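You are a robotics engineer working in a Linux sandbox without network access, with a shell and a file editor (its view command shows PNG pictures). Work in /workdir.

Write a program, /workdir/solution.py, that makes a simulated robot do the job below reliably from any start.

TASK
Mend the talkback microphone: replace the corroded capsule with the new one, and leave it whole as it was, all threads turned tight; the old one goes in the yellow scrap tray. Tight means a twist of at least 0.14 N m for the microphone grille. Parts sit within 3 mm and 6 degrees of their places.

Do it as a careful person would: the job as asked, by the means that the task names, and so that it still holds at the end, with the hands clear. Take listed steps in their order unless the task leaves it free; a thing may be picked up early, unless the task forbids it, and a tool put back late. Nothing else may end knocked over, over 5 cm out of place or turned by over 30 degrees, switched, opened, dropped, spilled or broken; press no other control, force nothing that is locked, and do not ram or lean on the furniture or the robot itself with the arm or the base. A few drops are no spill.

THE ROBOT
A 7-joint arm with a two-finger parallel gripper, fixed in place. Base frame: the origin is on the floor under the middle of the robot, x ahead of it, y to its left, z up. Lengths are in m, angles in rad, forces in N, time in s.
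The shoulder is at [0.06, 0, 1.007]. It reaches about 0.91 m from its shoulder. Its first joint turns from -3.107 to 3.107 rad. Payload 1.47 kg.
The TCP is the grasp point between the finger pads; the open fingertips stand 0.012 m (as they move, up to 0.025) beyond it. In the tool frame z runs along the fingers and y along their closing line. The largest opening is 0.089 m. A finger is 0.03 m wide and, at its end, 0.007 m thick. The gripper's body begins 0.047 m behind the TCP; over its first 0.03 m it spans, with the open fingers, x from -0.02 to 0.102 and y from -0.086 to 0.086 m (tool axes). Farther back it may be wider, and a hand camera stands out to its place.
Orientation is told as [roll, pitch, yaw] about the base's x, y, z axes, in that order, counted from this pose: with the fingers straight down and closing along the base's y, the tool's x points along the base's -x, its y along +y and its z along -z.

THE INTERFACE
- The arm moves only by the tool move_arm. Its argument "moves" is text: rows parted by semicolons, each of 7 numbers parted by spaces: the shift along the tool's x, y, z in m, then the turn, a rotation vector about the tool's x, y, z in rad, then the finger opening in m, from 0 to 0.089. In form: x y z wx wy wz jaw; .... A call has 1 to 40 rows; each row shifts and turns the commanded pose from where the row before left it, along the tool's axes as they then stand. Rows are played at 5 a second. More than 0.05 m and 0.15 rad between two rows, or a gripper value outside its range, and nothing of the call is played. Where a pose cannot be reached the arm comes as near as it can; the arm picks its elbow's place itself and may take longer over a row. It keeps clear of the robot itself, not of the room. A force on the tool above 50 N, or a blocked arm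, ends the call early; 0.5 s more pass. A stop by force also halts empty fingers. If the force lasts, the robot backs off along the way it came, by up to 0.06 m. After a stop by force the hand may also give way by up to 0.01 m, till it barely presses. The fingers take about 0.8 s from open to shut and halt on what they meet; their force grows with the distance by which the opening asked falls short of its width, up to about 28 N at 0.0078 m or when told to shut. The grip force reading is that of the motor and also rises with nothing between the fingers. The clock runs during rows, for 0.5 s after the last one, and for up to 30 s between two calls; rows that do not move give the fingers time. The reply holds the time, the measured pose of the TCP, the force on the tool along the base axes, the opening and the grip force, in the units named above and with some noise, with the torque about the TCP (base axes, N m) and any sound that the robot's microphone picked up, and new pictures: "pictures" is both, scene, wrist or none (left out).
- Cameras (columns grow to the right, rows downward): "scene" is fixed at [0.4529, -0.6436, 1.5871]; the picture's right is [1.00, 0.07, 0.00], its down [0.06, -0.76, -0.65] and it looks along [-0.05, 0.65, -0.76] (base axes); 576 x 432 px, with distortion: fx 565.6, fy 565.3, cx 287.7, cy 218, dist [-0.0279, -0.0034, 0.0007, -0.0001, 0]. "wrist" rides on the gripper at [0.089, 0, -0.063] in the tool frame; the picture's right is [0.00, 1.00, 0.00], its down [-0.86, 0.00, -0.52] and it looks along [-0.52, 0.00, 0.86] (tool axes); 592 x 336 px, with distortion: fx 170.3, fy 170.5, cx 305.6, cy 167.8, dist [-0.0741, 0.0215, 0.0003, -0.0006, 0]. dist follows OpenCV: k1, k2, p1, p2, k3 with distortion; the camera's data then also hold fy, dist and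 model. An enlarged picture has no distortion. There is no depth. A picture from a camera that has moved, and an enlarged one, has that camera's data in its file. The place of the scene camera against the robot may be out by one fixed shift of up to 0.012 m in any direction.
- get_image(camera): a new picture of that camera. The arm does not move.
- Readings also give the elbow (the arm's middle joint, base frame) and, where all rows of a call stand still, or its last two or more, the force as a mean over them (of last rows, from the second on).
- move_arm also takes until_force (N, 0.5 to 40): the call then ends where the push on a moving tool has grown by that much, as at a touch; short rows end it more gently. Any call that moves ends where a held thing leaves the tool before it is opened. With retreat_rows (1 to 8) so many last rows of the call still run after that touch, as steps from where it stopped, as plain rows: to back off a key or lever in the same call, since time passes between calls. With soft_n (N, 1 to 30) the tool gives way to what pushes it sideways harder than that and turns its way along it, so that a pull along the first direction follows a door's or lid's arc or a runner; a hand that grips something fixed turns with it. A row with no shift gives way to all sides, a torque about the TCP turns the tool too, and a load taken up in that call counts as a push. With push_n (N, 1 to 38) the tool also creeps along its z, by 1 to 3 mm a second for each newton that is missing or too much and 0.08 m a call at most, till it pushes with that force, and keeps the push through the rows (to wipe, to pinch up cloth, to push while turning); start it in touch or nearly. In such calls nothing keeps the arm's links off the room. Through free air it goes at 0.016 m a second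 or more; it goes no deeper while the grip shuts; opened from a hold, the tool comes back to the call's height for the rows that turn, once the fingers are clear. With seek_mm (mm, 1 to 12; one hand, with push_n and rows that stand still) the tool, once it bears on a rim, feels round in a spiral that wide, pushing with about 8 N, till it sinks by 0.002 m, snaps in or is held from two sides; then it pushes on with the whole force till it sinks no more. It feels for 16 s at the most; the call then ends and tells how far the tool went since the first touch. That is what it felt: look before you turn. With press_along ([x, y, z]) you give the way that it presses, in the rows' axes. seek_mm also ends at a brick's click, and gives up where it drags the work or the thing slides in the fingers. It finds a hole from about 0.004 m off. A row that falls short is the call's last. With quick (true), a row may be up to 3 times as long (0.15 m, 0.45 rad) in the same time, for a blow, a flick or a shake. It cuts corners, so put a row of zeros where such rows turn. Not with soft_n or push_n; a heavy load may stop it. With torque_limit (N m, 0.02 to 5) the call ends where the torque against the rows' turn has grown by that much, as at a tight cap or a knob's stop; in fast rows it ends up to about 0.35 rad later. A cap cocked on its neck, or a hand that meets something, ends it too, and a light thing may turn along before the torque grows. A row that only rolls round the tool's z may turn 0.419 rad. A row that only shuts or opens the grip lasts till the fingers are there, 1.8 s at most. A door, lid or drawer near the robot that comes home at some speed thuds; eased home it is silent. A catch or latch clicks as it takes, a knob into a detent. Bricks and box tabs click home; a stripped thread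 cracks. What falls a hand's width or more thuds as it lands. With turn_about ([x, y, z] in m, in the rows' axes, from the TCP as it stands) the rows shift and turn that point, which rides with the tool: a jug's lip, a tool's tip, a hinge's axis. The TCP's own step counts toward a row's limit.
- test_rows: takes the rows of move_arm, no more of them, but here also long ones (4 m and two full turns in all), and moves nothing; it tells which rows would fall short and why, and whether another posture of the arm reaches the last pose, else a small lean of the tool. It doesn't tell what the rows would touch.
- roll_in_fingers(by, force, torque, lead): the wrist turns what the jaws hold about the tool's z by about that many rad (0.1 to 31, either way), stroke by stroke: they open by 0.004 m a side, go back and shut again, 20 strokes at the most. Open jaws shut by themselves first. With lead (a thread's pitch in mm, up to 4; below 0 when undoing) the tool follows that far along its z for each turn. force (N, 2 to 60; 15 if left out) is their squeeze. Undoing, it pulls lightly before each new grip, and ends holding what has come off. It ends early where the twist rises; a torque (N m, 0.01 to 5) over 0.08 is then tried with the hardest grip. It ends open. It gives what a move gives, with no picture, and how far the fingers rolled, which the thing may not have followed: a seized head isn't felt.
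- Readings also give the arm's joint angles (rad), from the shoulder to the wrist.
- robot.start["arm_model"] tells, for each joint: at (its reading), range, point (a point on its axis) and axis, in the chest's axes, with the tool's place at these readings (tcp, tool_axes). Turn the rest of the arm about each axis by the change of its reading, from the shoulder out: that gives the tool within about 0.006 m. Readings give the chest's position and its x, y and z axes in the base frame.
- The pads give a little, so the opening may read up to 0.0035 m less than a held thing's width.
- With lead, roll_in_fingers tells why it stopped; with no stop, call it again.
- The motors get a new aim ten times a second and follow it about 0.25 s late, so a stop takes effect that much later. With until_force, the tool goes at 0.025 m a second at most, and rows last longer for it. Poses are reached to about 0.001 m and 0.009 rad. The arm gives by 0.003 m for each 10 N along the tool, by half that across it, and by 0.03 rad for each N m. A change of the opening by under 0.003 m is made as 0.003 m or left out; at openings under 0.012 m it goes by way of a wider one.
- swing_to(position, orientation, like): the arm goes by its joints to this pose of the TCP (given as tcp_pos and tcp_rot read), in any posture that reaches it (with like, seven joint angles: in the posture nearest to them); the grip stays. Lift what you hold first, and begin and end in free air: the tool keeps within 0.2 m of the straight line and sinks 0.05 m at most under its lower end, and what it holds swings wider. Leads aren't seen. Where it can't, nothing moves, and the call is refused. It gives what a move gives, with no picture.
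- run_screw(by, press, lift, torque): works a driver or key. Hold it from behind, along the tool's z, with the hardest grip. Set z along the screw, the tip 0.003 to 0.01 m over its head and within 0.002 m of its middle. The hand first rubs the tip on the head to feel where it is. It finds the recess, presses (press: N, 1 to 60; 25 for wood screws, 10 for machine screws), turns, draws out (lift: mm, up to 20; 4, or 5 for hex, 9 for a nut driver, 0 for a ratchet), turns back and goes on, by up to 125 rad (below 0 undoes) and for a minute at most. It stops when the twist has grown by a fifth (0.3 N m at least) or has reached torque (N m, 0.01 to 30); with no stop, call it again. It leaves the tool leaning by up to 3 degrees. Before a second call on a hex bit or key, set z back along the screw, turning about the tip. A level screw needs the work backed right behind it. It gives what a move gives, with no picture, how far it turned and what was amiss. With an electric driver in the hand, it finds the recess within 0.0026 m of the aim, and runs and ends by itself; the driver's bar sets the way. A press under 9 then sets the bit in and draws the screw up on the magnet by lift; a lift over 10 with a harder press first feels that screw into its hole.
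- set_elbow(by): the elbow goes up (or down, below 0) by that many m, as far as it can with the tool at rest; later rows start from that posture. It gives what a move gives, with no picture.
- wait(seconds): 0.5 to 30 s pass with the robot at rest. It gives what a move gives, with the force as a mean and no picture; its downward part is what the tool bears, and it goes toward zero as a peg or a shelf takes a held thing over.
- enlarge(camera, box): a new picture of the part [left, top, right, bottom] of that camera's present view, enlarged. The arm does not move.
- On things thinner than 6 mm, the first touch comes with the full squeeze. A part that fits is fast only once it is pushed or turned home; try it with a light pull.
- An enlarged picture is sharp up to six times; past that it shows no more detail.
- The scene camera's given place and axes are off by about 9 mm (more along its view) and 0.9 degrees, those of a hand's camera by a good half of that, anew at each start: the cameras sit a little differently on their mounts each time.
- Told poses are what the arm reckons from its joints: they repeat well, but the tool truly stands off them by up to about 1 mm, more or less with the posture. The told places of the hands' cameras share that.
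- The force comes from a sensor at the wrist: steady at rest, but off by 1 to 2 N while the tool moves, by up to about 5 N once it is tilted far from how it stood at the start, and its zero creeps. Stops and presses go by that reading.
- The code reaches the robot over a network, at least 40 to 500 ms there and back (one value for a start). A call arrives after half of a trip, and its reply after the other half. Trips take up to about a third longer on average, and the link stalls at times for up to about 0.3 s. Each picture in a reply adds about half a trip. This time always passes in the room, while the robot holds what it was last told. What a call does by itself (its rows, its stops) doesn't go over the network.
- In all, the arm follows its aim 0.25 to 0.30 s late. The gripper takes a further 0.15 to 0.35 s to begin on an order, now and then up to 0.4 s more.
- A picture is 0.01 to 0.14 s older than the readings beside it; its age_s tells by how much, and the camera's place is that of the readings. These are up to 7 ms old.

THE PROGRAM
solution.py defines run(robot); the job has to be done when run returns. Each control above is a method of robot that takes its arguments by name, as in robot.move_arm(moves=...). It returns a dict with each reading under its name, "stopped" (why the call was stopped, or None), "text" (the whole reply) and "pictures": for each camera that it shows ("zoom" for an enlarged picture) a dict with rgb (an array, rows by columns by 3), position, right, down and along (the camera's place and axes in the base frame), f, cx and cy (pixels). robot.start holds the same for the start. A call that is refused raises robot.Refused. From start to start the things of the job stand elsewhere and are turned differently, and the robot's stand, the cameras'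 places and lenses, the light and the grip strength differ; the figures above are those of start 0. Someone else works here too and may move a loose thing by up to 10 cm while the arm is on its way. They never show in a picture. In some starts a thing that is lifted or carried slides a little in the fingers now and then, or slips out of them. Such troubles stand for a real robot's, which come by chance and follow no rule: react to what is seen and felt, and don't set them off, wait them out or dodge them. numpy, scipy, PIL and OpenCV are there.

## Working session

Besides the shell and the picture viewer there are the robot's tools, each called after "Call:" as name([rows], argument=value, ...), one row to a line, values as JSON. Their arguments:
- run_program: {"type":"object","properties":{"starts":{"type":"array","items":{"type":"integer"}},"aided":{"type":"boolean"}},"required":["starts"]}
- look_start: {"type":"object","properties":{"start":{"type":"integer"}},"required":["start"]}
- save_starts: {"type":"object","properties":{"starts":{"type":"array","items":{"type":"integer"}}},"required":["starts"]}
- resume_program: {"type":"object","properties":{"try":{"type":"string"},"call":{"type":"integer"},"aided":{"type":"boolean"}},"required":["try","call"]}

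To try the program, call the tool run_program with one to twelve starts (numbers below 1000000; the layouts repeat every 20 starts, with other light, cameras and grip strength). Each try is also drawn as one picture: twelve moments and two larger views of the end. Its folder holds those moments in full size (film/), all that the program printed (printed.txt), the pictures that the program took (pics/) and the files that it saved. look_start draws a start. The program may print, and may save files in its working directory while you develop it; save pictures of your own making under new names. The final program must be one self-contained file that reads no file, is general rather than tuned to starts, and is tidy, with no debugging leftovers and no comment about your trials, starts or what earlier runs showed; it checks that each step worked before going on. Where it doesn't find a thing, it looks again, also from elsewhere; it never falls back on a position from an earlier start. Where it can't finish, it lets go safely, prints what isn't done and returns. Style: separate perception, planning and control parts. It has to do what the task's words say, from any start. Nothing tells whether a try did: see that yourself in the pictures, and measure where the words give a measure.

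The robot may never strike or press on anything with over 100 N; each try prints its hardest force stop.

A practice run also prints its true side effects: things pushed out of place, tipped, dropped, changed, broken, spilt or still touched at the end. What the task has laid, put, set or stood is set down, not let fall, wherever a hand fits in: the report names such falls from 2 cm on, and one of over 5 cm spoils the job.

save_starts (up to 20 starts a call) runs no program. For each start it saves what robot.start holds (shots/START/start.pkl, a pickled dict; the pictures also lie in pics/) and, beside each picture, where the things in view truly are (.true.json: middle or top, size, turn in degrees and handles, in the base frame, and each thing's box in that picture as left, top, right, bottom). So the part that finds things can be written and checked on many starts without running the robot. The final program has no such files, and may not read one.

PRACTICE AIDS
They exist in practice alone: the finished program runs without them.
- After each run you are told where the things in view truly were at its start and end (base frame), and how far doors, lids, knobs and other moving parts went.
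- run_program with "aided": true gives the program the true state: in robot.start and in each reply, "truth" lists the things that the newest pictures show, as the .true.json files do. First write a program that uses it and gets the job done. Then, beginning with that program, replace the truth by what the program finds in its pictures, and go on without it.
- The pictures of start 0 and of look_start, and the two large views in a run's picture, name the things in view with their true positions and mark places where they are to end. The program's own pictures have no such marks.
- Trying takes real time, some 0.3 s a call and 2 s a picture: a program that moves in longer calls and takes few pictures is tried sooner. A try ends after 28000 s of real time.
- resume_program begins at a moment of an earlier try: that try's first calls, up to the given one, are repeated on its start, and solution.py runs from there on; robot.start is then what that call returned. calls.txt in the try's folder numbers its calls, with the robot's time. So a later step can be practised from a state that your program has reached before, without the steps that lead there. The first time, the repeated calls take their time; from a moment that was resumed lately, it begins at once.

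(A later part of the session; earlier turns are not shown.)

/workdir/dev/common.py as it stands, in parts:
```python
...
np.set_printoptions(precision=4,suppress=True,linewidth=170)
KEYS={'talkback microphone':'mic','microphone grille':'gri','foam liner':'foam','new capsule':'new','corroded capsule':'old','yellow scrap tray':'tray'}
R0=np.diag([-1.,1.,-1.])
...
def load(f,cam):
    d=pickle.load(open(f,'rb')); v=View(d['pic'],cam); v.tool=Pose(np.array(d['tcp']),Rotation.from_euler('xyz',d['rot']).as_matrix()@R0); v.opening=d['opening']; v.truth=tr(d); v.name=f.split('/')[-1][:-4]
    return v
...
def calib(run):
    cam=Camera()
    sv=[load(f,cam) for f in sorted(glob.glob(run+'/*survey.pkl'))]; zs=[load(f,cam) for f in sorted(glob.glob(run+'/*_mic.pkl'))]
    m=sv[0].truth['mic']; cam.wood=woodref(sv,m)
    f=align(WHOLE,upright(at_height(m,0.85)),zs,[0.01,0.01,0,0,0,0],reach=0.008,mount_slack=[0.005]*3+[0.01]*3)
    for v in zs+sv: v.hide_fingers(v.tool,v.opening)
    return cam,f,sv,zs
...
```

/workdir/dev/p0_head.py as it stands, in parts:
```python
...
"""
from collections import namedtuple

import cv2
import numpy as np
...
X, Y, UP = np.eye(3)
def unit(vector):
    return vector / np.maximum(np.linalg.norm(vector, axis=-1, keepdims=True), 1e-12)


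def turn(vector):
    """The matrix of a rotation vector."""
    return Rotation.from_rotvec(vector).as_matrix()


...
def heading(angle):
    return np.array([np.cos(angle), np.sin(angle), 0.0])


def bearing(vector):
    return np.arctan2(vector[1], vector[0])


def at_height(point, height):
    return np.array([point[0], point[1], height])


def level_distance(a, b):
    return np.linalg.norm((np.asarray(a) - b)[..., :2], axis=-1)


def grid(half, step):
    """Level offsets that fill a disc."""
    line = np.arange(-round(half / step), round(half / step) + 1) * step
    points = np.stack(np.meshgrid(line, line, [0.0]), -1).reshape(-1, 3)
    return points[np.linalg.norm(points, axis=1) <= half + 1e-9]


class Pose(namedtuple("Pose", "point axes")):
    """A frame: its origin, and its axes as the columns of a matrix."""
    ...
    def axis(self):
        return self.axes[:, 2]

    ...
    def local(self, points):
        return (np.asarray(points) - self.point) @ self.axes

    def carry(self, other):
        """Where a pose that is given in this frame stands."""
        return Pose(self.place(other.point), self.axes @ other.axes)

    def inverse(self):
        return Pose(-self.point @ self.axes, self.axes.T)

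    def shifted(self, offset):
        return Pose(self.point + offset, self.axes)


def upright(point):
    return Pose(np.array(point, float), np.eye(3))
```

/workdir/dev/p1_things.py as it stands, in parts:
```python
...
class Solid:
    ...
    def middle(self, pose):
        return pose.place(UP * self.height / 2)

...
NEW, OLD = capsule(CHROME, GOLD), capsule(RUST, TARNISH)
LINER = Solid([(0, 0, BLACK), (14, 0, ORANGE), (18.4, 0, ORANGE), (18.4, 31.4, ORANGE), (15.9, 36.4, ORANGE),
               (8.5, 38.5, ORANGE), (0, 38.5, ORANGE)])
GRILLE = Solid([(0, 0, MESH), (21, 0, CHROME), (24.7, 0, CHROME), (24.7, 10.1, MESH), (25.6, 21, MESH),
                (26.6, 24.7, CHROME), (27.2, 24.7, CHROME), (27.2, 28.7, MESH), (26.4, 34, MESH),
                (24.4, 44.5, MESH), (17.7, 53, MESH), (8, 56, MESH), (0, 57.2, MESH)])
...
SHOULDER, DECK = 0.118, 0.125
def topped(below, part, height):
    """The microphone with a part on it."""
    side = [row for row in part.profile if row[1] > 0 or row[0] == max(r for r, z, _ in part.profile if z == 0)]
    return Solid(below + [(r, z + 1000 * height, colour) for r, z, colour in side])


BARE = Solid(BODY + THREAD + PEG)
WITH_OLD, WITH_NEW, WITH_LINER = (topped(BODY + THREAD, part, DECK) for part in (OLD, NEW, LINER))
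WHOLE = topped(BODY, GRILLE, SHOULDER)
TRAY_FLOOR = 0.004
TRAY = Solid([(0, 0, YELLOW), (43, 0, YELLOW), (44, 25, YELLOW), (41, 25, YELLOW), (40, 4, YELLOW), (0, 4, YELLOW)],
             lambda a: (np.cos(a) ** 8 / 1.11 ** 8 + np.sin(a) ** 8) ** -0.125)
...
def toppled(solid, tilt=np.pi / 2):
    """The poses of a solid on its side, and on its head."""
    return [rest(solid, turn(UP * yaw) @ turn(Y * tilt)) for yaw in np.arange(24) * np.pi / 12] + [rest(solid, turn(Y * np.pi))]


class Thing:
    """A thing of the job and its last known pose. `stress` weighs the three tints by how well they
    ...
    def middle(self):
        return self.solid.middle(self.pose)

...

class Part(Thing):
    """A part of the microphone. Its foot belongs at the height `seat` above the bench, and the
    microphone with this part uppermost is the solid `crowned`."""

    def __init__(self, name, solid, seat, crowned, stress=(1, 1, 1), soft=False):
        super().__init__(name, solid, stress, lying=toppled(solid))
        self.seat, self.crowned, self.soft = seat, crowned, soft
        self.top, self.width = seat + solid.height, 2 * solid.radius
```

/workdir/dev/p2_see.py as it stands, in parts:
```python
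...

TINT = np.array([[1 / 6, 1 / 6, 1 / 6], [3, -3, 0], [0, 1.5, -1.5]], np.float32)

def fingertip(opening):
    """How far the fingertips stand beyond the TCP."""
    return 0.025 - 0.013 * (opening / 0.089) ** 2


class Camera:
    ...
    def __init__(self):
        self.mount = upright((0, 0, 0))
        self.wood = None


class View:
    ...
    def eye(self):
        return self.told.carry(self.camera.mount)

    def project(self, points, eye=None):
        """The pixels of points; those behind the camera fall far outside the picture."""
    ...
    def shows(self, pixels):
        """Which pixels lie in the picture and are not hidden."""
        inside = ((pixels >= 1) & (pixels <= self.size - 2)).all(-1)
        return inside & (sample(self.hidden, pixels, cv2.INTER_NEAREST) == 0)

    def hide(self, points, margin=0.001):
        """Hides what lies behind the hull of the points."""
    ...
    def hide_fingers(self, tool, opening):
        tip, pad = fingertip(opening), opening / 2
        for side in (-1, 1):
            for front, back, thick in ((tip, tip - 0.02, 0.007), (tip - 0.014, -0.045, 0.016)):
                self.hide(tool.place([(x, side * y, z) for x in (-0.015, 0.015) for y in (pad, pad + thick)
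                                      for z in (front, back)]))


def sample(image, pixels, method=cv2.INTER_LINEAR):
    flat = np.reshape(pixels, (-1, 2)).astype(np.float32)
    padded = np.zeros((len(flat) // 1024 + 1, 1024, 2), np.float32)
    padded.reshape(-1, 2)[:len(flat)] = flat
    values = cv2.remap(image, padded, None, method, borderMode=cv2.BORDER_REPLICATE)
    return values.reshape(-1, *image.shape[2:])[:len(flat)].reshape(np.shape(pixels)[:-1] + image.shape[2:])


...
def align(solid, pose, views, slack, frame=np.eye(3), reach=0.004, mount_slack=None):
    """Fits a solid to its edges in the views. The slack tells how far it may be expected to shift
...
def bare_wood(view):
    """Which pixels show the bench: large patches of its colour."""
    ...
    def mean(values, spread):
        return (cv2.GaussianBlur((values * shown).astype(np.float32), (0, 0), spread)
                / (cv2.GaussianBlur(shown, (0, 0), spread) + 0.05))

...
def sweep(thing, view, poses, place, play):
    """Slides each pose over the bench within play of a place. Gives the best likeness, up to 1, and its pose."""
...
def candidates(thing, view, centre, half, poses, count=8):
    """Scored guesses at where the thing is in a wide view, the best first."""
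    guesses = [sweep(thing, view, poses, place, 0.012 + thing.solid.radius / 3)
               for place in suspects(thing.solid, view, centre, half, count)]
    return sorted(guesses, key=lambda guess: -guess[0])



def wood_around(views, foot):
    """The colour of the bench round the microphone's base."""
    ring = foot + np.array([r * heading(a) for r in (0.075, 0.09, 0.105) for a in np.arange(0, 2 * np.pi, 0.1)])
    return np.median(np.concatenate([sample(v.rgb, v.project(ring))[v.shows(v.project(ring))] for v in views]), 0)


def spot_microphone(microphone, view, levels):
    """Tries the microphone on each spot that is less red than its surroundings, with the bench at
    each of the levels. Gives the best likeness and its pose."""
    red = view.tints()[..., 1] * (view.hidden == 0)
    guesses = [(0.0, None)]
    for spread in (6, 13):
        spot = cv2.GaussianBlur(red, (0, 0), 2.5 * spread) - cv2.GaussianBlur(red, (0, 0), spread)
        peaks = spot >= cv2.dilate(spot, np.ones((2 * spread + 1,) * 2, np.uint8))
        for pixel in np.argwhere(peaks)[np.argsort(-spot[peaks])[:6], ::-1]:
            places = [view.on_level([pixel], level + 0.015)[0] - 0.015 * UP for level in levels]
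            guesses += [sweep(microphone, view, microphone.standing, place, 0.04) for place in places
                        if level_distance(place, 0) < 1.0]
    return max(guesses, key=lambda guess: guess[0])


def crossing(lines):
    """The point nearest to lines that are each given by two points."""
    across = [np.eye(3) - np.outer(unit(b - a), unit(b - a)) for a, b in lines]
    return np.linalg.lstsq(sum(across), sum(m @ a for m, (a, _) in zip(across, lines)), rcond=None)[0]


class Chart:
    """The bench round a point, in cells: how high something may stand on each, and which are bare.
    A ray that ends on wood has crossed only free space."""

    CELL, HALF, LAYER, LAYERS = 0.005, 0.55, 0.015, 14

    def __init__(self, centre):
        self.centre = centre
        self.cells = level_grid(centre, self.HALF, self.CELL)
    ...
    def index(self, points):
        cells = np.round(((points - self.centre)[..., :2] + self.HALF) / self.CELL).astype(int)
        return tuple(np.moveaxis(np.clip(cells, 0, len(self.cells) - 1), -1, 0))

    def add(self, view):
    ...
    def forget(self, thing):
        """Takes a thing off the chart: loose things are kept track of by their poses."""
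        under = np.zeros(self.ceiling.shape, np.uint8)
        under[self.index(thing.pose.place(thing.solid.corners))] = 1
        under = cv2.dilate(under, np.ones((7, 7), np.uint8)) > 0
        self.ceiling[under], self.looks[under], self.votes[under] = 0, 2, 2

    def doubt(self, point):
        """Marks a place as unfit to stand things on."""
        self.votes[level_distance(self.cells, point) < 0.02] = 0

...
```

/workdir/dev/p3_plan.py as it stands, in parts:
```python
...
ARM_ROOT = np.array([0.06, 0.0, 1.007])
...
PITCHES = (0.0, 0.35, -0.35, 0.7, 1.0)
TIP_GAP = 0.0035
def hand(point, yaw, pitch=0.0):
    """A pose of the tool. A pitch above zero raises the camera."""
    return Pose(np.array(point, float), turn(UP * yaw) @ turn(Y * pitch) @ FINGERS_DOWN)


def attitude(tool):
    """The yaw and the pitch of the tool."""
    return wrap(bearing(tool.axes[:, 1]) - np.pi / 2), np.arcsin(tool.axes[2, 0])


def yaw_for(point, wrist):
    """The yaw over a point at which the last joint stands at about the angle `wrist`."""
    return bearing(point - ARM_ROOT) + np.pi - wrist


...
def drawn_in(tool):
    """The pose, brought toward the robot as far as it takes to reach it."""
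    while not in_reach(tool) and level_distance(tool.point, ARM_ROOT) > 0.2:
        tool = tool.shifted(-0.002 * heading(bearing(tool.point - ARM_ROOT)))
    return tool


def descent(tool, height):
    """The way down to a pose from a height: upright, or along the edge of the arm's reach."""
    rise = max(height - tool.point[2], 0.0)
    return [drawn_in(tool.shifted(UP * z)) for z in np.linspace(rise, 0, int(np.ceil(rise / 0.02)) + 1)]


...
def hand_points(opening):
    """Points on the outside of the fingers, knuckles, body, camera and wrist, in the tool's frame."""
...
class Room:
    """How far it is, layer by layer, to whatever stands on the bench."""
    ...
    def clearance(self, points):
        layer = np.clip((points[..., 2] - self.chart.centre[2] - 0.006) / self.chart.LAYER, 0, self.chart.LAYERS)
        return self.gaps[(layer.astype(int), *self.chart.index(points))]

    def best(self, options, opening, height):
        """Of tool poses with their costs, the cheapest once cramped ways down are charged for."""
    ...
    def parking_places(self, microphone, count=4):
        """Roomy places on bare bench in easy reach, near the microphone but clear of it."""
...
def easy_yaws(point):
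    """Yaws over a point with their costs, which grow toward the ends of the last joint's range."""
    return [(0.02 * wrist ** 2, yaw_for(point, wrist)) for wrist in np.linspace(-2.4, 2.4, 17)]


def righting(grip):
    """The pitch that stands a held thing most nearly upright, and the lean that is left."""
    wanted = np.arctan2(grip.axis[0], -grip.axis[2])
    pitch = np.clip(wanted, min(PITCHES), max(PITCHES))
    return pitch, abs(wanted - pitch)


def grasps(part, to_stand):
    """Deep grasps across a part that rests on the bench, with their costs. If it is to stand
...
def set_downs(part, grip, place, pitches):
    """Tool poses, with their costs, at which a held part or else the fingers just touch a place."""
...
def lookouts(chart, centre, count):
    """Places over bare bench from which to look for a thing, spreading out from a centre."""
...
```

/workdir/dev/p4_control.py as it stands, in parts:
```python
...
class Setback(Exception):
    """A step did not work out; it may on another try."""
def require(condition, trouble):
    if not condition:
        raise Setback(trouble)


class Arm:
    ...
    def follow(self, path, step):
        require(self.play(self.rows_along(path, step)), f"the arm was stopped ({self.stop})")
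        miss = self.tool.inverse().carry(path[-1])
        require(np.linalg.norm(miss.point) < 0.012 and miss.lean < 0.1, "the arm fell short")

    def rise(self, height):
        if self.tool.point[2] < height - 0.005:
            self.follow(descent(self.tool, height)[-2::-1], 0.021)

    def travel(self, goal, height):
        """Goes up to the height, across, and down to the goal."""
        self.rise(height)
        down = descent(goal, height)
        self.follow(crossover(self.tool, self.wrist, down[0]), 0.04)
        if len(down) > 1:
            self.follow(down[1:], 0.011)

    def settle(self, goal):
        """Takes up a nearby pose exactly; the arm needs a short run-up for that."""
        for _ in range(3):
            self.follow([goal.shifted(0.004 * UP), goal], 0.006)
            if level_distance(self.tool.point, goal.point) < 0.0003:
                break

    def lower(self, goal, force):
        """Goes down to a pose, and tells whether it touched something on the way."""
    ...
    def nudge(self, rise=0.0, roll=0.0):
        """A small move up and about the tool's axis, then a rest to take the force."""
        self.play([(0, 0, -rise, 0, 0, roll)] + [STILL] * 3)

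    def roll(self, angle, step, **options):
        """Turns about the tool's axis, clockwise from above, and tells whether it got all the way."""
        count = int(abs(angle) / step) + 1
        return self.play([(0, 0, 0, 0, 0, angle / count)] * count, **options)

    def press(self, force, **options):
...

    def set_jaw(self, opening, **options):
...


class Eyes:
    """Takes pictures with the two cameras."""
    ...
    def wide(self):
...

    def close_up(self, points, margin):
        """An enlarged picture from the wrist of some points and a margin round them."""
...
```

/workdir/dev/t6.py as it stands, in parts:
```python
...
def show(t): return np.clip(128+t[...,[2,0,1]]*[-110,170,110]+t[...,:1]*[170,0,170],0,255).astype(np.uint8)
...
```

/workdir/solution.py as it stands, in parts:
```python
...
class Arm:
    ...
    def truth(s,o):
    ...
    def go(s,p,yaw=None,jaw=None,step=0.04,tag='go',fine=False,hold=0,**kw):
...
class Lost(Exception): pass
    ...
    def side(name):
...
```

```bash
cd /workdir; python - <<'E'
p='dev/p1_things.py'; s=open(p).read()
i=s.index('class Part(')
s=s[:i]+'''class Part(Thing):
    """A part of the microphone. Seated, its top is at the height `top` above the bench; without it,
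    the microphone ends at the height `below`."""

    def __init__(self, name, solid, seat, below, stress=(1, 1, 1), soft=False):
        super().__init__(name, solid, stress, lying=toppled(solid))
        self.top, self.below, self.soft = seat + solid.height, below, soft
        self.width = 2 * solid.radius
'''
open(p,'w').write(s)
p='dev/p2_see.py'; s=open(p).read()
s=s.replace('''class Chart:''','''def pinpoint(lines):
    """Where the best pair of scored sight lines meets at a fair angle, or None."""
    for _, *pair in sorted(((a[0] + b[0], a[1:], b[1:]) for a, b in combinations(lines, 2)), key=lambda row: -row[0]):
        point = crossing(pair)
        rays = [unit(end - start) for start, end in pair]
        if (np.linalg.norm(np.cross(*rays)) > 0.15 and BENCH_LEVELS[0] - 0.1 < point[2] < BENCH_LEVELS[-1] + 0.1
                and np.linalg.norm(np.cross(point - pair[0][0], rays[0])) < 0.025):
            return point
    return None


def is_bare(view, place, radius):
    """Whether a view leaves no doubt that a disc on the bench is bare."""
    pixels = view.project(place + grid(radius, 0.004))
    pixels = pixels[view.shows(pixels)]
    return len(pixels) == 0 or sample(bare_wood(view), pixels, cv2.INTER_NEAREST).mean() > 0.8


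class Chart:''')
s=s.replace('''def spot_microphone(microphone, view, levels):
    """Tries the microphone on each spot that is less red than its surroundings, with the bench at
    each of the levels. Gives the best likeness and its pose."""''','''def spot_microphone(microphone, view):
    """Tries the microphone on each spot that is less red than its surroundings, with the bench at
    several levels. Gives the best likeness and its pose."""''').replace("for level in levels]","for level in BENCH_LEVELS]")
s=s.replace('''TINT = np.array''','''BENCH_LEVELS = np.arange(0.65, 1.0, 0.08)
TINT = np.array''')
s=s.replace("        self.wood = None\n","        self.wood = np.array([165.0, 125.0, 80.0])\n")
open(p,'w').write(s)
p='dev/p0_head.py'; s=open(p).read()
s=s.replace("from collections import namedtuple\n","from collections import namedtuple\nfrom itertools import combinations\n")
open(p,'w').write(s)
p='dev/p3_plan.py'; s=open(p).read()
s=s.replace('''def righting(grip):''','''def viewpoint(point, microphone, side):
    """The tool over a point, with the camera to one side, so that the microphone is out of the way."""
    across = bearing(point - microphone) + side * np.pi / 2
    return drawn_in(hand(point, min(easy_yaws(point), key=lambda option: option[0] - np.cos(option[1] - across))[1]))


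def righting(grip):''')
open(p,'w').write(s)
E
cat > dev/p5_job.py <<'E'


# ---------------------------------------------------------------------------------------------
# The job
# ---------------------------------------------------------------------------------------------

TRIES = 6
HEADROOM = 0.045
STROKE = 2.65
TIGHT = 0.21


class Handler:
    """Finds, picks up and sets down the things on the bench."""

    def __init__(self, robot):
        self.arm = Arm(robot)
        self.eyes = Eyes(robot, self.arm)
        self.microphone = Thing("microphone", WHOLE)
        self.tray = Thing("scrap tray", TRAY, (0.5, 1, 1),
                          [Pose(np.zeros(3), turn(UP * yaw)) for yaw in np.arange(12) * np.pi / 12])
        self.grille = Part("grille", GRILLE, SHOULDER, WITH_LINER.height)
        self.liner = Part("liner", LINER, DECK, WITH_NEW.height, soft=True)
        self.old = Part("corroded capsule", OLD, DECK, BARE.height, (2, 0.7, 0.7))
        self.new = Part("new capsule", NEW, DECK, BARE.height, (3, 0.7, 0.7))
        self.chart = self.held = self.grip = None
        self.bench = None
        self.height = self.arm.tool.point[2]

    def others(self, thing):
        """What else is known to be on the bench."""
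        things = (self.microphone, self.tray, self.grille, self.liner, self.old, self.new)
        return [other for other in things if other.pose is not None and other not in (thing, self.held)]

    def masked(self, view):
        """Hides the held part, which may have slid down a little."""
        if self.held:
            hull = self.arm.tool.carry(self.grip).place(self.held.solid.hull)
            view.hide([hull, hull - 0.004 * UP], 0.002)
        return view

    def inspect(self, thing, guess, play):
        """Takes a close look at a guess. If the thing is there, notes its pose."""
        view = self.masked(self.eyes.close_up(guess.place(thing.solid.hull), play + 0.008))
        place = at_height(thing.solid.middle(guess), self.bench)
        score, pose = sweep(thing, view, thing.standing, place, play)
        if thing.lying:
            score, pose = max((score + 0.03, pose), sweep(thing, view, thing.lying, place, play), key=lambda guess: guess[0])
            swivel = 0.2 * (abs(pose.axis[2]) < 0.5)
            fit = align(thing.solid, pose, [view], [0.004, 0.004, 0, 0, 0, swivel])
            score, pose = (score + fit.match) / 2, fit.pose
        if score > 0.45:
            thing.pose = pose
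        return score > 0.45

    def visit(self, thing, guess, side):
        over = at_height(thing.solid.middle(guess), self.height)
        self.arm.travel(viewpoint(over, self.microphone.pose.point, side), self.height)
        return self.inspect(thing, guess, 0.025)

    def guesses(self, thing, views, poses):
        """Where wide views suggest the thing to be, apart from what is known to stand there."""
        found = [guess for view in views
                 for guess in candidates(thing, view, self.chart.centre, self.chart.HALF, poses, 30 if thing.lying else 8)]
        taken = [other for other in self.others(thing) if other not in (self.tray, self.microphone)]
        return [(score, pose) for score, pose in sorted(found, key=lambda guess: -guess[0])
                if score > 0.25 and level_distance(pose.point, ARM_ROOT) < 0.82
                and all(level_distance(thing.solid.middle(pose), other.middle) > other.solid.radius for other in taken)]

    def find(self, thing):
        """Looks for a thing where it was last seen, and then from more and more places."""
        centre = self.microphone.pose.point if thing.pose is None else thing.middle
        if thing.pose is not None and self.visit(thing, thing.pose, 1):
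            return
        stations = [(place, wrist) for place in lookouts(self.chart, centre, 5) for wrist in (-1.6, 1.6)]
        tried = []
        for number, (place, wrist) in enumerate(stations):
            self.arm.travel(hand(at_height(place, self.height), yaw_for(place, wrist)), self.height)
            views = [self.masked(self.eyes.wide())] + [self.eyes.scene() for _ in range(number % 4 == 1)]
            for _, guess in self.guesses(thing, views, thing.standing + thing.lying)[:2]:
                visits = sum(level_distance(guess.point, point) < 0.025 for point in tried)
                tried.append(guess.point)
                if visits < 2 and self.visit(thing, guess, (-1) ** (visits + 1)):
                    return
        raise Setback(f"the {thing.name} is not to be found")

    def take_stock(self, view, skip):
        """Follows up the neighbours that are no longer where they were. Tells whether there were any."""
        moved = False
        for thing in self.others(skip):
            if (thing not in (self.microphone, self.old) and level_distance(thing.middle, view.eye.point) < 0.3
                    and view.shows(view.project(thing.hull)).all()):
                place = at_height(thing.middle, self.bench)
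                here = sweep(thing, view, [thing.pose.shifted(-place)], place, 0.01)[0]
                score, pose = (candidates(thing, view, place, 0.13, thing.standing) or [(0.0, None)])[0]
                if score > max(0.5, here + 0.25):
                    thing.pose, moved = pose, True
        return moved

    def plan(self, thing, options, opening):
        tool = Room(self.chart, self.others(thing)).best(list(options), opening, self.height)
        require(tool is not None, f"there is no way to get at the {thing.name} or its place")
        return tool

    def close_on(self, part, **options):
        """Takes a firm grip on a hard part, and the lightest that bears on a soft one."""
        if part.soft:
            for jaw in part.width - np.array([0.0018, 0.0023, 0.0028, 0.0035]):
                if self.arm.jaw < part.width + 0.003:
                    self.arm.set_jaw(part.width + 0.006)
                self.arm.set_jaw(jaw, **options)
                if self.arm.squeeze > 0.6:
                    break
        else:
            self.arm.set_jaw(part.width - 0.012, **options)
        require(self.bears_on(part), f"the fingers did not close on the {part.name}")

    def bears_on(self, part):
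        return abs(self.arm.opening - part.width + 0.001) < 0.005

    def hold(self, part, pose):
        """Notes that the part, which stood at this pose, is now in the middle of the fingers, and lifts it."""
        grip = self.arm.tool.inverse().carry(pose)
        self.held, self.grip = part, grip.shifted(-Y * part.solid.middle(grip)[1])
        self.arm.rise(self.height)
        self.check_hold()

    def check_hold(self):
        if not self.bears_on(self.held):
            self.arm.dropped = True
            raise Setback(f"the {self.held.name} is no longer in the fingers")

    def pick(self, part, to_stand):
        """Picks a part off the bench, looking again on the way down in case it is moved."""
        opening = part.width + 0.024
        self.arm.set_jaw(opening)
        self.find(part)
        self.take_stock(self.eyes.wide(), part)
        tool = self.plan(part, grasps(part, to_stand), opening)
        self.arm.travel(drawn_in(tool.shifted(UP * (part.solid.height + 0.02))), self.height)
        for last in (False, True):
            before = part.middle
            require(self.inspect(part, part.pose, 0.01) and level_distance(part.middle, before) < (0.004 if last else 0.008),
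                    f"the {part.name} is not where it was")
            if not last:
                tool = tool.shifted(at_height(part.middle - before, 0))
                require(not self.arm.lower(tool, 4), f"the hand touched something near the {part.name}")
        self.close_on(part)
        self.hold(part, part.pose)

    def set_down(self, tool):
        """Lowers the held part until it bears, and only then lets go. Tells whether it did."""
        part = self.held
        self.check_hold()
        if not self.arm.lower(tool.shifted(-0.007 * UP), 2) or self.arm.tool.point[2] > tool.point[2] + 0.028:
            self.arm.rise(self.height)
            return False
        part.pose = tool.shifted(at_height(self.arm.tool.point - tool.point, 0)).carry(self.grip)
        self.arm.set_jaw(part.width + 0.012)
        self.held = None
        self.arm.rise(self.height)
        return True

    def park(self):
        """Stands the held part on a free place of the bench."""
        part = self.held
        for _ in range(TRIES):
            places = Room(self.chart, self.others(part)).parking_places(self.microphone.pose.point)
            tool = self.plan(part, ((cost + 0.05 * rank, tool) for rank, place in enumerate(places) for cost, tool
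                                    in set_downs(part, self.grip, place, [righting(self.grip)[0]])), part.width + 0.012)
            place = at_height(part.solid.middle(tool.carry(self.grip)), self.bench)
            self.arm.travel(descent(tool, self.height)[0], self.height)
            view = self.masked(self.eyes.wide())
            if self.take_stock(view, part):
                continue
            if is_bare(view, place, 0.035):
                self.arm.follow(descent(tool.shifted(0.035 * UP), self.height), 0.011)
                if self.set_down(tool):
                    return
            self.chart.doubt(place)
        raise Setback(f"there is no free place for the {part.name}")

    def fetch(self, part):
        """Takes a part so that it hangs upright; if need be it is first stood up, or stood nearer."""
        for _ in range(4):
            self.pick(part, True)
            if self.grip.axis[2] < -0.99:
                return
            self.park()
        raise Setback(f"the {part.name} will not stand upright")

    def clear_hand(self):
        """Gets the hand empty and up: a carried part is set down, anything else is let go."""
        if self.held and (self.arm.dropped or not self.bears_on(self.held)):
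            self.held.pose = upright(at_height(self.arm.tool.point, self.bench))
            self.held = None
        self.arm.dropped = False
        if self.held:
            self.park()
        elif self.arm.squeeze > 0.5:
            self.arm.set_jaw(self.arm.opening + 0.012)
        self.arm.rise(self.height)


class Mender(Handler):
    """Works on the microphone. `crown` is the felt height of its top, None when that may have changed."""

    def __init__(self, robot):
        super().__init__(robot)
        self.crown = None
        self.untouched = {self.grille, self.liner, self.old}

    def hover(self, point, wrist):
        self.arm.travel(hand(at_height(point, self.height), yaw_for(point, wrist)), self.height)

    def sight_microphone(self):
        """A rough place of the microphone's foot, from two directions."""
        views, self.eyes.first = self.eyes.first, []
        lines, start = [], bearing(self.arm.tool.point - ARM_ROOT)
        for number, swing in enumerate((0, -0.5, -0.5, 0.5, 0.5, -1.0, -1.0, 1.0, 1.0, 0)):
            for view in views:
                score, pose = spot_microphone(self.microphone, view)
                lines += [(score, view.eye.point, pose.point)] if score > 0.5 else []
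            foot = pinpoint(lines)
            if foot is not None:
                return foot
            self.hover(ARM_ROOT + 0.4 * heading(start + swing), 1.6 * (-1) ** number)
            views = [self.eyes.wide(), self.eyes.scene()]
        raise Setback("the microphone is not to be seen")

    def touch_top(self, point, lowest):
        """Lowers the shut fingers onto the microphone, and gives the height at which their tips bear."""
        self.arm.set_jaw(0)
        tool = Pose(at_height(point, lowest + fingertip(0)), hand(point, attitude(self.arm.tool)[0]).axes)
        require(self.arm.lower(tool, 2), "the fingers did not meet the microphone")
        return self.arm.tool.point[2] - fingertip(0) + 0.0005

    def survey(self):
        """Finds the microphone, takes the bench's level from its top, and checks the wrist camera's
        mount against it from four sides. The same views give the chart and the other things."""
        self.arm.set_jaw(WIDEST)
        foot = self.sight_microphone()
        self.height = foot[2] + WHOLE.height + 0.09
        views = []
        for wrist in (1.6, -1.6):
            self.hover(foot, wrist)
            views.append(self.eyes.wide())
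        self.eyes.wrist.wood = wood_around(views, foot)
        guesses = [sweep(self.microphone, view, self.microphone.standing, foot, 0.07) for view in views]
        require(min(score for score, _ in guesses) > 0.45, "the microphone is not where it seemed to be")
        foot = crossing([(view.eye.point, pose.point) for view, (_, pose) in zip(views, guesses)])
        self.bench = self.touch_top(foot, foot[2] + WHOLE.height - 0.06) - WHOLE.height
        self.crown, self.height = WHOLE.height, self.bench + WHOLE.height + HEADROOM
        pose = upright(at_height(foot, self.bench))
        self.arm.rise(self.height)
        self.arm.set_jaw(WIDEST)
        close = []
        for wrist in (-2.35, -0.8, 0.8, 2.35):
            self.hover(foot, wrist)
            views.append(self.eyes.wide())
            close.append(self.eyes.close_up(pose.place(WHOLE.hull), 0.015))
        scene = self.eyes.scene()
        self.eyes.wrist.wood, self.eyes.room.wood = wood_around(views, pose.point), wood_around([scene], pose.point)
        self.eyes.wrist.mount = upright((0, 0, 0))
        for reach in (0.012, 0.005):
            fit = align(WHOLE, pose, close, [0.01, 0.01, 0, 0, 0, 0], reach=reach, mount_slack=[0.005] * 3 + [0.01] * 3)
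            pose = fit.pose
        require(fit.match > 0.45 and level_distance(pose.point, foot) < 0.01, "the microphone could not be made out")
        self.microphone.pose, self.chart = pose, Chart(pose.point)
        for view in views:
            view.hide(pose.place(WHOLE.hull[WHOLE.hull[:, 2] > 0.03]), 0.003)
            self.chart.add(view)
        self.chart.forget(self.microphone)
        for thing in (self.tray, self.new):
            guesses = self.guesses(thing, views, thing.standing)
            thing.pose = guesses[0][1] if guesses else None
            if not guesses or guesses[0][0] < 0.55:
                self.find(thing)
            self.chart.forget(thing)

    def face_microphone(self, wrist):
        """Hovers over the microphone and finds its axis, whatever part is uppermost."""
        for _ in range(4):
            pose = self.microphone.pose
            self.hover(pose.point, wrist)
            view = self.masked(self.eyes.close_up(pose.place(WHOLE.hull[WHOLE.hull[:, 2] > 0.09]), 0.008))
            fit = max((align(solid, pose, [view], [0.003, 0.003, 0, 0, 0, 0])
                       for solid in (WHOLE, WITH_LINER, WITH_OLD, WITH_NEW, BARE)), key=lambda fit: fit.match)
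            if fit.match > 0.4:
                self.microphone.pose = fit.pose
                if level_distance(fit.pose.point, pose.point) < 0.002:
                    return fit.pose.point
            else:
                bare = Thing("microphone", BARE)
                score, pose = sweep(bare, self.masked(self.eyes.wide()), bare.standing, pose.point, 0.13)
                if score > 0.4:
                    self.microphone.pose = pose
                wrist = np.clip(wrist - 0.8 * np.sign(wrist + 1e-6), -STROKE, STROKE)
        raise Setback("the microphone could not be made out")

    def feel_crown(self):
        if self.crown is None:
            self.arm.set_jaw(0.06)
            foot = self.face_microphone(np.clip(self.arm.wrist, -2.4, 2.4))
            self.crown = self.touch_top(foot, self.bench + DECK - 0.003) - self.bench
            self.arm.rise(self.height)
        return self.crown

    def is_on(self, part):
        return self.feel_crown() > part.below + 0.004

    def grip_height(self, part, top):
        """The TCP's height for a deep grip on a part whose top stands so high on the microphone."""
        return self.bench + top - part.solid.height + TIP_GAP + fingertip(part.width)

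    def regrip(self, wrist, height):
        """Lets go of the grille, turns the hand back and grips again. Gives the twist that an empty hand reads."""
        self.arm.set_jaw(self.grille.width + 0.014)
        self.arm.roll(wrist - self.arm.wrist, 0.4)
        self.arm.settle(hand(at_height(self.arm.tool.point, height), attitude(self.arm.tool)[0]))
        idle = self.arm.twist
        self.close_on(self.grille, soft_n=1)
        return idle

    def unscrew(self):
        """Turns the grille, stroke by stroke, until it follows a light pull."""
        for _ in range(9):
            self.arm.roll(-STROKE - self.arm.wrist, 0.14, soft_n=2)
            height = self.arm.tool.point[2]
            self.arm.nudge(rise=0.004)
            if self.arm.tool.point[2] > height + 0.0015:
                return
            self.arm.nudge(rise=-0.004)
            self.regrip(STROKE, height)
        raise Setback("the grille does not come off its thread")

    def unplug(self):
        """Pulls a capsule off its peg, twisting it rather than lifting the microphone."""
        height, idle = self.arm.tool.point[2], self.arm.lift
        for step in range(18):
            if idle - self.arm.lift < 13 + 0.4 * step:
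                self.arm.nudge(rise=0.002)
            else:
                self.arm.nudge(roll=0.12 * (-1) ** step)
            if self.arm.tool.point[2] > height + 0.003:
                self.arm.nudge()
                if idle - self.arm.lift < 8:
                    return
                break
        self.arm.nudge(rise=height - self.arm.tool.point[2] - 0.0005 * (idle - self.arm.lift))
        raise Setback("the capsule does not come off its peg")

    def take_off(self, part):
        """Takes the uppermost part off the microphone; it ends in the hand."""
        top = min(self.feel_crown(), part.top + 0.03)
        if part in self.untouched and abs(top - part.top) < 0.002:
            part.top = top
            self.new.top = self.old.top
        self.untouched.discard(part)
        self.arm.set_jaw(part.width + 0.02)
        foot = self.face_microphone(STROKE - 0.2 if part is self.grille else 0.0)
        tool = hand(at_height(foot, self.grip_height(part, top)), attitude(self.arm.tool)[0])
        self.crown = None
        require(not self.arm.lower(tool, 4), f"the hand touched something near the {part.name}")
        self.close_on(part, soft_n=1)
        if part is self.grille:
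            self.unscrew()
        elif not part.soft:
            self.unplug()
        self.hold(part, upright(self.arm.tool.point - UP * (TIP_GAP + fingertip(part.width))))

    def strip(self, part):
        """Takes a part off the microphone and stands it on the bench."""
        if self.is_on(part):
            self.take_off(part)
            self.park()
            require(not self.is_on(part), f"the {part.name} is still on the microphone")

    def in_tray(self):
        return self.old.pose is not None and (np.abs(self.tray.pose.local(self.old.middle)[:2]) < (0.042, 0.037)).all()

    def discard(self):
        """Sets the held capsule down in the tray."""
        for _ in range(4):
            self.find(self.tray)
            seen = self.tray.pose.point
            places = seen + TRAY_FLOOR * UP + grid(0.012, 0.012)
            tool = self.plan(self.old, ((cost + 20 * level_distance(place, seen), tool) for place in places
                                        for cost, tool in set_downs(self.old, self.grip, place, PITCHES[:4])), self.old.width + 0.012)
            self.arm.travel(drawn_in(tool.shifted(0.06 * UP)), self.height)
            if (self.inspect(self.tray, self.tray.pose, 0.015) and level_distance(self.tray.pose.point, seen) < 0.01
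                    and self.set_down(tool)):
                return self.find(self.tray)
        raise Setback("the corroded capsule could not be set down in the tray")

    def remove_capsule(self):
        if self.is_on(self.old):
            self.take_off(self.old)
            self.discard()
            require(not self.is_on(self.old), "the corroded capsule is still on the microphone")

    def scrap(self):
        """Sees to it that the corroded capsule is in the tray."""
        if not self.in_tray():
            self.find(self.tray)
            self.find(self.old)
        if not self.in_tray():
            self.pick(self.old, False)
            self.discard()
            require(self.in_tray(), "the corroded capsule is not in the tray")

    def offer(self, part, wrist, proud):
        """Lowers the held part onto the microphone's axis until it bears, no more than `proud` above its
        seat. Where it catches higher up, it is tried a little to each side. Gives how proud it stands."""
        foot = self.face_microphone(wrist)
        self.check_hold()
        tool = hand((0, 0, 0), attitude(self.arm.tool)[0])
        seated = tool.shifted(foot + UP * part.top - tool.carry(self.grip).place(UP * part.solid.height))
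        self.crown = None
        start = self.height - 0.004
        for offset in [(0, 0, 0), (1, 0, 0), (-1, 0, 0), (0, 1, 0), (0, -1, 0), (2, 0, 0), (-2, 0, 0)]:
            aim = seated.shifted(0.0012 * seated.axes @ offset)
            self.arm.settle(Pose(at_height(aim.point, start), aim.axes))
            self.arm.lower(aim.shifted(-0.002 * UP), 1.5 if part.soft else 2)
            left = self.arm.tool.point[2] - seated.point[2]
            if left < proud:
                return left
            start = self.arm.tool.point[2] + 0.004
            self.arm.nudge(rise=0.006)
        raise Setback(f"the {part.name} does not go onto the microphone")

    def let_go(self):
        """Leaves the held part on the microphone."""
        self.arm.set_jaw(self.held.width + 0.014)
        self.held.pose, self.held = None, None
        self.arm.rise(self.height)

    def plug_in(self):
        """Starts the new capsule on its peg, then presses on its top until it snaps home."""
        self.arm.sounds = ""
        if self.offer(self.new, 0.0, 0.01) > 0.004:
            self.arm.press(12, seek_mm=3)
        self.arm.press(15, soft_n=2)
        self.let_go()
        require(self.feel_crown() < self.new.top + 0.004, "the new capsule is not on its peg")
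        self.touch_top(self.microphone.pose.point, self.bench + self.new.top - 0.005)
        self.crown, idle = None, self.arm.lift
        for force in (20, 26, 32, 38):
            self.arm.press(force, soft_n=2)
            if "snap" in self.arm.sounds:
                break
        for _ in range(6):
            if "snap" not in self.arm.sounds and self.arm.lift - idle < 43:
                self.arm.nudge(rise=-0.0015)
        self.arm.rise(self.height)
        return 0.002 if "snap" in self.arm.sounds else 0.0006

    def slip_on(self):
        self.offer(self.liner, 0.0, 0.024)
        self.let_go()
        return 0.002

    def screw_on(self):
        """Runs the grille down its thread, then tightens it in small steps."""
        self.offer(self.grille, 0.2 - STROKE, 0.022)
        self.grille.pose = self.held = None
        height = self.grip_height(self.grille, self.grille.top + 0.003)
        idle, strokes, slack = self.arm.twist, 0, 8
        while strokes < 9:
            if self.arm.wrist > STROKE - 0.3:
                idle = self.regrip(-STROKE, height)
            if slack >= 8:
                strokes += 1
                if not self.arm.roll(STROKE - self.arm.wrist, 0.14, push_n=4, soft_n=2, torque_limit=0.1):
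                    slack = 0
                continue
            self.arm.nudge(roll=0.05)
            if self.arm.twist - idle >= TIGHT:
                print(f"The grille is tight at {self.arm.twist - idle:.2f} N m.")
                self.arm.set_jaw(self.grille.width + 0.02)
                self.arm.rise(self.height)
                return 0.002
            slack += 1 if self.arm.twist - idle < 0.08 else 0.25
        raise Setback("the grille does not tighten")

    def mount(self, part, fix):
        """Puts a part on the microphone, after taking off what an earlier try left there, and feels that it is seated."""
        self.strip(part)
        if part.pose is None:
            part.pose = upright(self.microphone.pose.point)
        self.fetch(part)
        tolerance = fix()
        require(-0.003 < self.feel_crown() - part.top < tolerance, f"the {part.name} is not seated")

    def attempt(self, step, *details):
        """Tries a step until it works, and tells whether it did."""
        for _ in range(TRIES):
            try:
                self.clear_hand()
                step(*details)
                return True
            except (Setback, self.arm.robot.Refused) as trouble:
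                print(f"Setback: {trouble}.")
                self.crown = None
        return False

    def withdraw(self):
        self.arm.set_jaw(WIDEST)
        self.arm.rise(self.height + 0.06)


def run(robot):
    mender = Mender(robot)
    steps = [("find the microphone, the tray and the new capsule", mender.survey),
             ("unscrew the grille", mender.strip, mender.grille),
             ("lift off the liner", mender.strip, mender.liner),
             ("pull the corroded capsule", mender.remove_capsule),
             ("put the corroded capsule in the scrap tray", mender.scrap),
             ("press the new capsule home", mender.mount, mender.new, mender.plug_in),
             ("put the liner back", mender.mount, mender.liner, mender.slip_on),
             ("screw the grille tight", mender.mount, mender.grille, mender.screw_on)]
    undone = []
    for number, (name, step, *details) in enumerate(steps):
        if mender.attempt(step, *details):
            print(f"Done: {name}.")
        elif step == mender.scrap:
            undone.append(name)
        else:
            undone += [later[0] for later in steps[number:]]
            break
    if not mender.attempt(mender.withdraw):
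        undone.append("get the hand clear")
    print("Not done: " + "; ".join(undone) + "." if undone else "The microphone is mended.")
E
cat > dev/debug_tail.py <<'E'


# ---- development only ----
import sys as _sys, pickle as _pickle, time as _time
_run = run
_KEYS={'talkback microphone':'mic','microphone grille':'gri','foam liner':'foam','new capsule':'new','corroded capsule':'old','yellow scrap tray':'tray'}
class _Spy:
    def __init__(s, robot): s.r=robot; s.start=robot.start; s.Refused=robot.Refused; s.n=0; s.T={}; s.last=robot.start; s.pics=0
    def __getattr__(s, name):
        def call(**kw):
            o=getattr(s.r,name)(**kw); s.n+=1
            f=_sys._getframe(1); chain=[]
            while f and f.f_code.co_name not in ('run','attempt'):
                if f.f_code.co_name not in ('play','<listcomp>'): chain.append(f.f_code.co_name)
                f=f.f_back
            t=''
            for x in o.get('truth') or []:
                k=_KEYS.get(x['name'])
                if k and not (k=='tray' and 'top' not in x):
                    v=(x.get('centre',x.get('top')),x['yaw'],x.get('tilt',0))
                    if s.T.get(k)!=v: t+=' |%s %s y%d t%d'%(k,*v)
                    s.T[k]=v
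            tag='.'.join(chain[::-1][-4:])
            if name=='move_arm':
                s.last=o
                ex=[l[:70] for l in o['text'].split('\n') if not l.startswith(('time_s','tcp_','wrist_','mean force','opening','grasp_','joint','elbow','chest','truth'))]
                print('#%d t%.0f %s p%s r%s F%s Tz%.2f o%.4f g%.1f j%.2f'%(s.n,o['time_s'],tag,o['tcp_pos'],np.round(o['tcp_rot'],2).tolist(),np.round(o.get('mean force',o['wrist_force']),1).tolist(),o['wrist_torque'][2],o['opening'],o['grasp_force'],o['joint angles'][6]),ex or '',t)
            else:
                pic=dict(list(o['pictures'].values())[0]); s.pics+=1
                _pickle.dump(dict(pic=pic,tcp=s.last['tcp_pos'],rot=s.last['tcp_rot'],opening=s.last['opening'],truth=o.get('truth'),tag=tag),open('%03d_%s.pkl'%(s.n,chain[1] if len(chain)>1 else 'x'),'wb'))
                print('#%d %s %s'%(s.n,tag,kw.get('box','')),t)
            return o
        return call
def _trace(name,show):
    f=globals()[name]
    def g(*a,**k):
        r=f(*a,**k); who=_sys._getframe(1).f_code.co_name
        if who=='<genexpr>': who=_sys._getframe(2).f_code.co_name
        if who in ('inspect','face_microphone','survey','take_stock','park','sight_microphone'): print('   ',name,who,show(a,r))
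        return r
    globals()[name]=g
_trace('align',lambda a,r:'h%.0f m%.2f n%d %s lean %.2f'%(a[0].height*1000,r.match,r.edges,r.pose.point.round(4),r.pose.lean))
_trace('sweep',lambda a,r:'%s n%d %.2f %s'%(a[0].name,len(a[2]),r[0],r[1].point.round(4)))
_trace('is_bare',lambda a,r:r); _trace('crossing',lambda a,r:r.round(4)); _trace('pinpoint',lambda a,r:r)
_trace('spot_microphone',lambda a,r:round(r[0],2))
def _method(cls,name,show):
    f=getattr(cls,name)
    def g(*a,**k):
        r=f(*a,**k); print('   ',name,show(a,r)); return r
    setattr(cls,name,g)
_method(Handler,'guesses',lambda a,r:(a[1].name,[(round(s,2),p.point[:2].round(3).tolist(),round(p.lean,1)) for s,p in r[:6]]))
_method(Handler,'plan',lambda a,r:(a[1].name,r.point.round(4),np.round(attitude(r),2),'gap %.3f'%Room(a[0].chart,a[0].others(a[1])).clearance(np.array([p.place(hand_points(a[3])) for p in descent(r,a[0].height)])).min()))
_method(Mender,'touch_top',lambda a,r:'%.4f over bench %.4f'%(r,r-(a[0].bench or 0)))
_method(Mender,'offer',lambda a,r:'%s left %.4f grip %s'%(a[1].name,r,a[0].grip.point.round(4)))
def run(robot):
    out=_sys.stdout; _sys.stdout=open('log.txt','w',buffering=1); t0=_time.process_time()
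    spy=_Spy(robot)
    try: _run(spy)
    except BaseException:
        import traceback; traceback.print_exc(file=_sys.stdout); out.write(traceback.format_exc()[-600:])
    _sys.stdout=out
    L=[l for l in open('log.txt') if l.startswith(('Setback','Not done','The '))]
    print(''.join(L[:10]+L[10:][-1:]),'calls',spy.n,'pics',spy.pics,'t',spy.last['time_s'],'cpu %.0f'%(_time.process_time()-t0))
E
cat > build.sh <<'E'
#!/bin/bash
cd /workdir
cat dev/p[0-9]_*.py > solution.py
for x in "$@"; do cat dev/$x.py >> solution.py; done
python -m py_compile solution.py && wc -l solution.py
E
chmod +x build.sh; ./build.sh debug_tail; python -m pyflakes solution.py 2>&1 | head
cat > dev/t11.py <<'E'
from common import *
import time
# offline check of inspect-like scores and planning on saved pictures
P={'new':Part("new capsule", NEW, DECK, 0,(3,.7,.7)),'foam':Part('liner',LINER,DECK,0),'gri':Part('grille',GRILLE,SHOULDER,0)}
for run in sorted(glob.glob('runs/016_*')):
    cam,f,sv,zs=calib(run); out=run[-3:]
    for fn in sorted(glob.glob(run+'/0*.pkl')):
        k=fn.split('_')[-1][:-4]
        if k not in P: continue
        v=load(fn,cam)
        if v.lens.any() or k not in v.truth or v.truth[k][2]>0.9: continue
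        v.hide_fingers(v.tool,v.opening); th=P[k]; T=at_height(v.truth[k],0.85)
        if not v.shows(v.project(T)): continue
        t0=time.time(); s1,p1=sweep(th,v,th.standing,T,0.012); s2,p2=sweep(th,v,th.lying,T,0.012); fit=align(th.solid,p1,[v],[.004,.004,0,0,0,0]); f2=align(th.solid,p2,[v],[.004,.004,0,0,0,.2])
        out+=' | %s %.2f/%.2f m%.2f/%.2f e%.1f'%(k,s1,s2,fit.match,f2.match,1000*level_distance(p1.point,fit.pose.point))
    print(out,'%.1fs'%(time.time()-t0))
E
python dev/t11.py
```

```text
1510 solution.py
python3.13: No module named pyflakes
150 | new 0.74/0.44 m0.93/0.41 e0.2 | foam 0.96/0.93 m1.00/0.35 e0.4 | gri 0.90/0.88 m0.75/0.44 e1.6 0.2s
153 | new 0.85/0.41 m0.92/0.20 e0.4 | foam 0.96/0.93 m1.00/0.24 e0.8 | gri 0.93/0.87 m0.89/0.40 e1.3 0.2s
167 | new 0.72/0.31 m0.88/0.29 e0.6 | new 0.78/0.31 m0.90/0.28 e0.2 | new 0.74/0.39 m0.88/0.40 e0.3 | foam 0.95/0.91 m1.00/0.25 e0.2 | gri 0.87/0.84 m0.88/0.50 e1.3 0.2s
171 | new 0.83/0.44 m0.92/0.07 e0.4 | foam 0.97/0.94 m1.00/0.27 e0.0 | gri 0.92/0.88 m0.93/0.49 e0.3 0.2s
172 | new 0.58/0.31 m0.92/0.60 e1.0 | new 0.46/0.27 m0.91/0.05 e0.4 | new 0.48/0.28 m0.91/0.18 e0.3 | foam 0.96/0.93 m1.00/0.25 e1.1 | gri 0.92/0.87 m0.96/0.44 e2.0 0.2s
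174 | new 0.86/0.37 m0.92/0.18 e0.2 | foam 0.97/0.94 m1.00/0.32 e1.1 | gri 0.91/0.88 m0.88/0.46 e0.5 0.2s
176 | new 0.78/0.35 m0.93/0.39 e0.4 | foam 0.96/0.92 m0.99/0.28 e0.7 | gri 0.94/0.90 m0.92/0.45 e1.3 0.2s
179 | new 0.82/0.31 m0.92/0.56 e0.1 | foam 0.95/0.93 m1.00/0.33 e1.1 | gri 0.78/0.73 m0.98/0.41 e3.2 0.2s
```

```bash
cd /workdir; python - <<'E'
p='dev/p2_see.py'; s=open(p).read()
s=s.replace('''def wood_around(''','''def recognise(thing, view, place, play):
    """How a thing rests near a place, from a close view: a score, up to 1, and the pose."""
    def refined(score, pose):
        swivel = 0.2 * (abs(pose.axis[2]) < 0.5)
        fit = align(thing.solid, pose, [view], [0.004, 0.004, 0, 0, 0, swivel])
        return (score + fit.match) / 2, fit.pose

    standing = sweep(thing, view, thing.standing, place, play)
    if not thing.lying:
        return standing
    standing = refined(*standing)
    if standing[0] > 0.85:
        return standing
    lying = sorted((sweep(thing, view, [pose], place, play) for pose in thing.lying), key=lambda guess: -guess[0])
    return max([standing] + [refined(*guess) for guess in lying[:8]], key=lambda guess: guess[0])


def wood_around(''')
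open(p,'w').write(s)
p='dev/p5_job.py'; s=open(p).read()
a=s.index("        place = at_height(thing.solid.middle(guess), self.bench)\n        score, pose = sweep(thing, view, thing.standing"); b=s.index("        if score > 0.45:\n            thing.pose")
s=s[:a]+"        score, pose = recognise(thing, view, at_height(thing.solid.middle(guess), self.bench), play)\n"+s[b:]
open(p,'w').write(s)
p='dev/debug_tail.py'; s=open(p).read()
s=s.replace("_trace('is_bare'","_trace('recognise',lambda a,r:'%s %.2f %s lean %.2f yaw %.2f'%(a[0].name,r[0],a[0].solid.middle(r[1]).round(4),r[1].lean,bearing(r[1].axis)))\n_trace('is_bare'")
open(p,'w').write(s)
E
./build.sh debug_tail
```

```text
1522 solution.py
```

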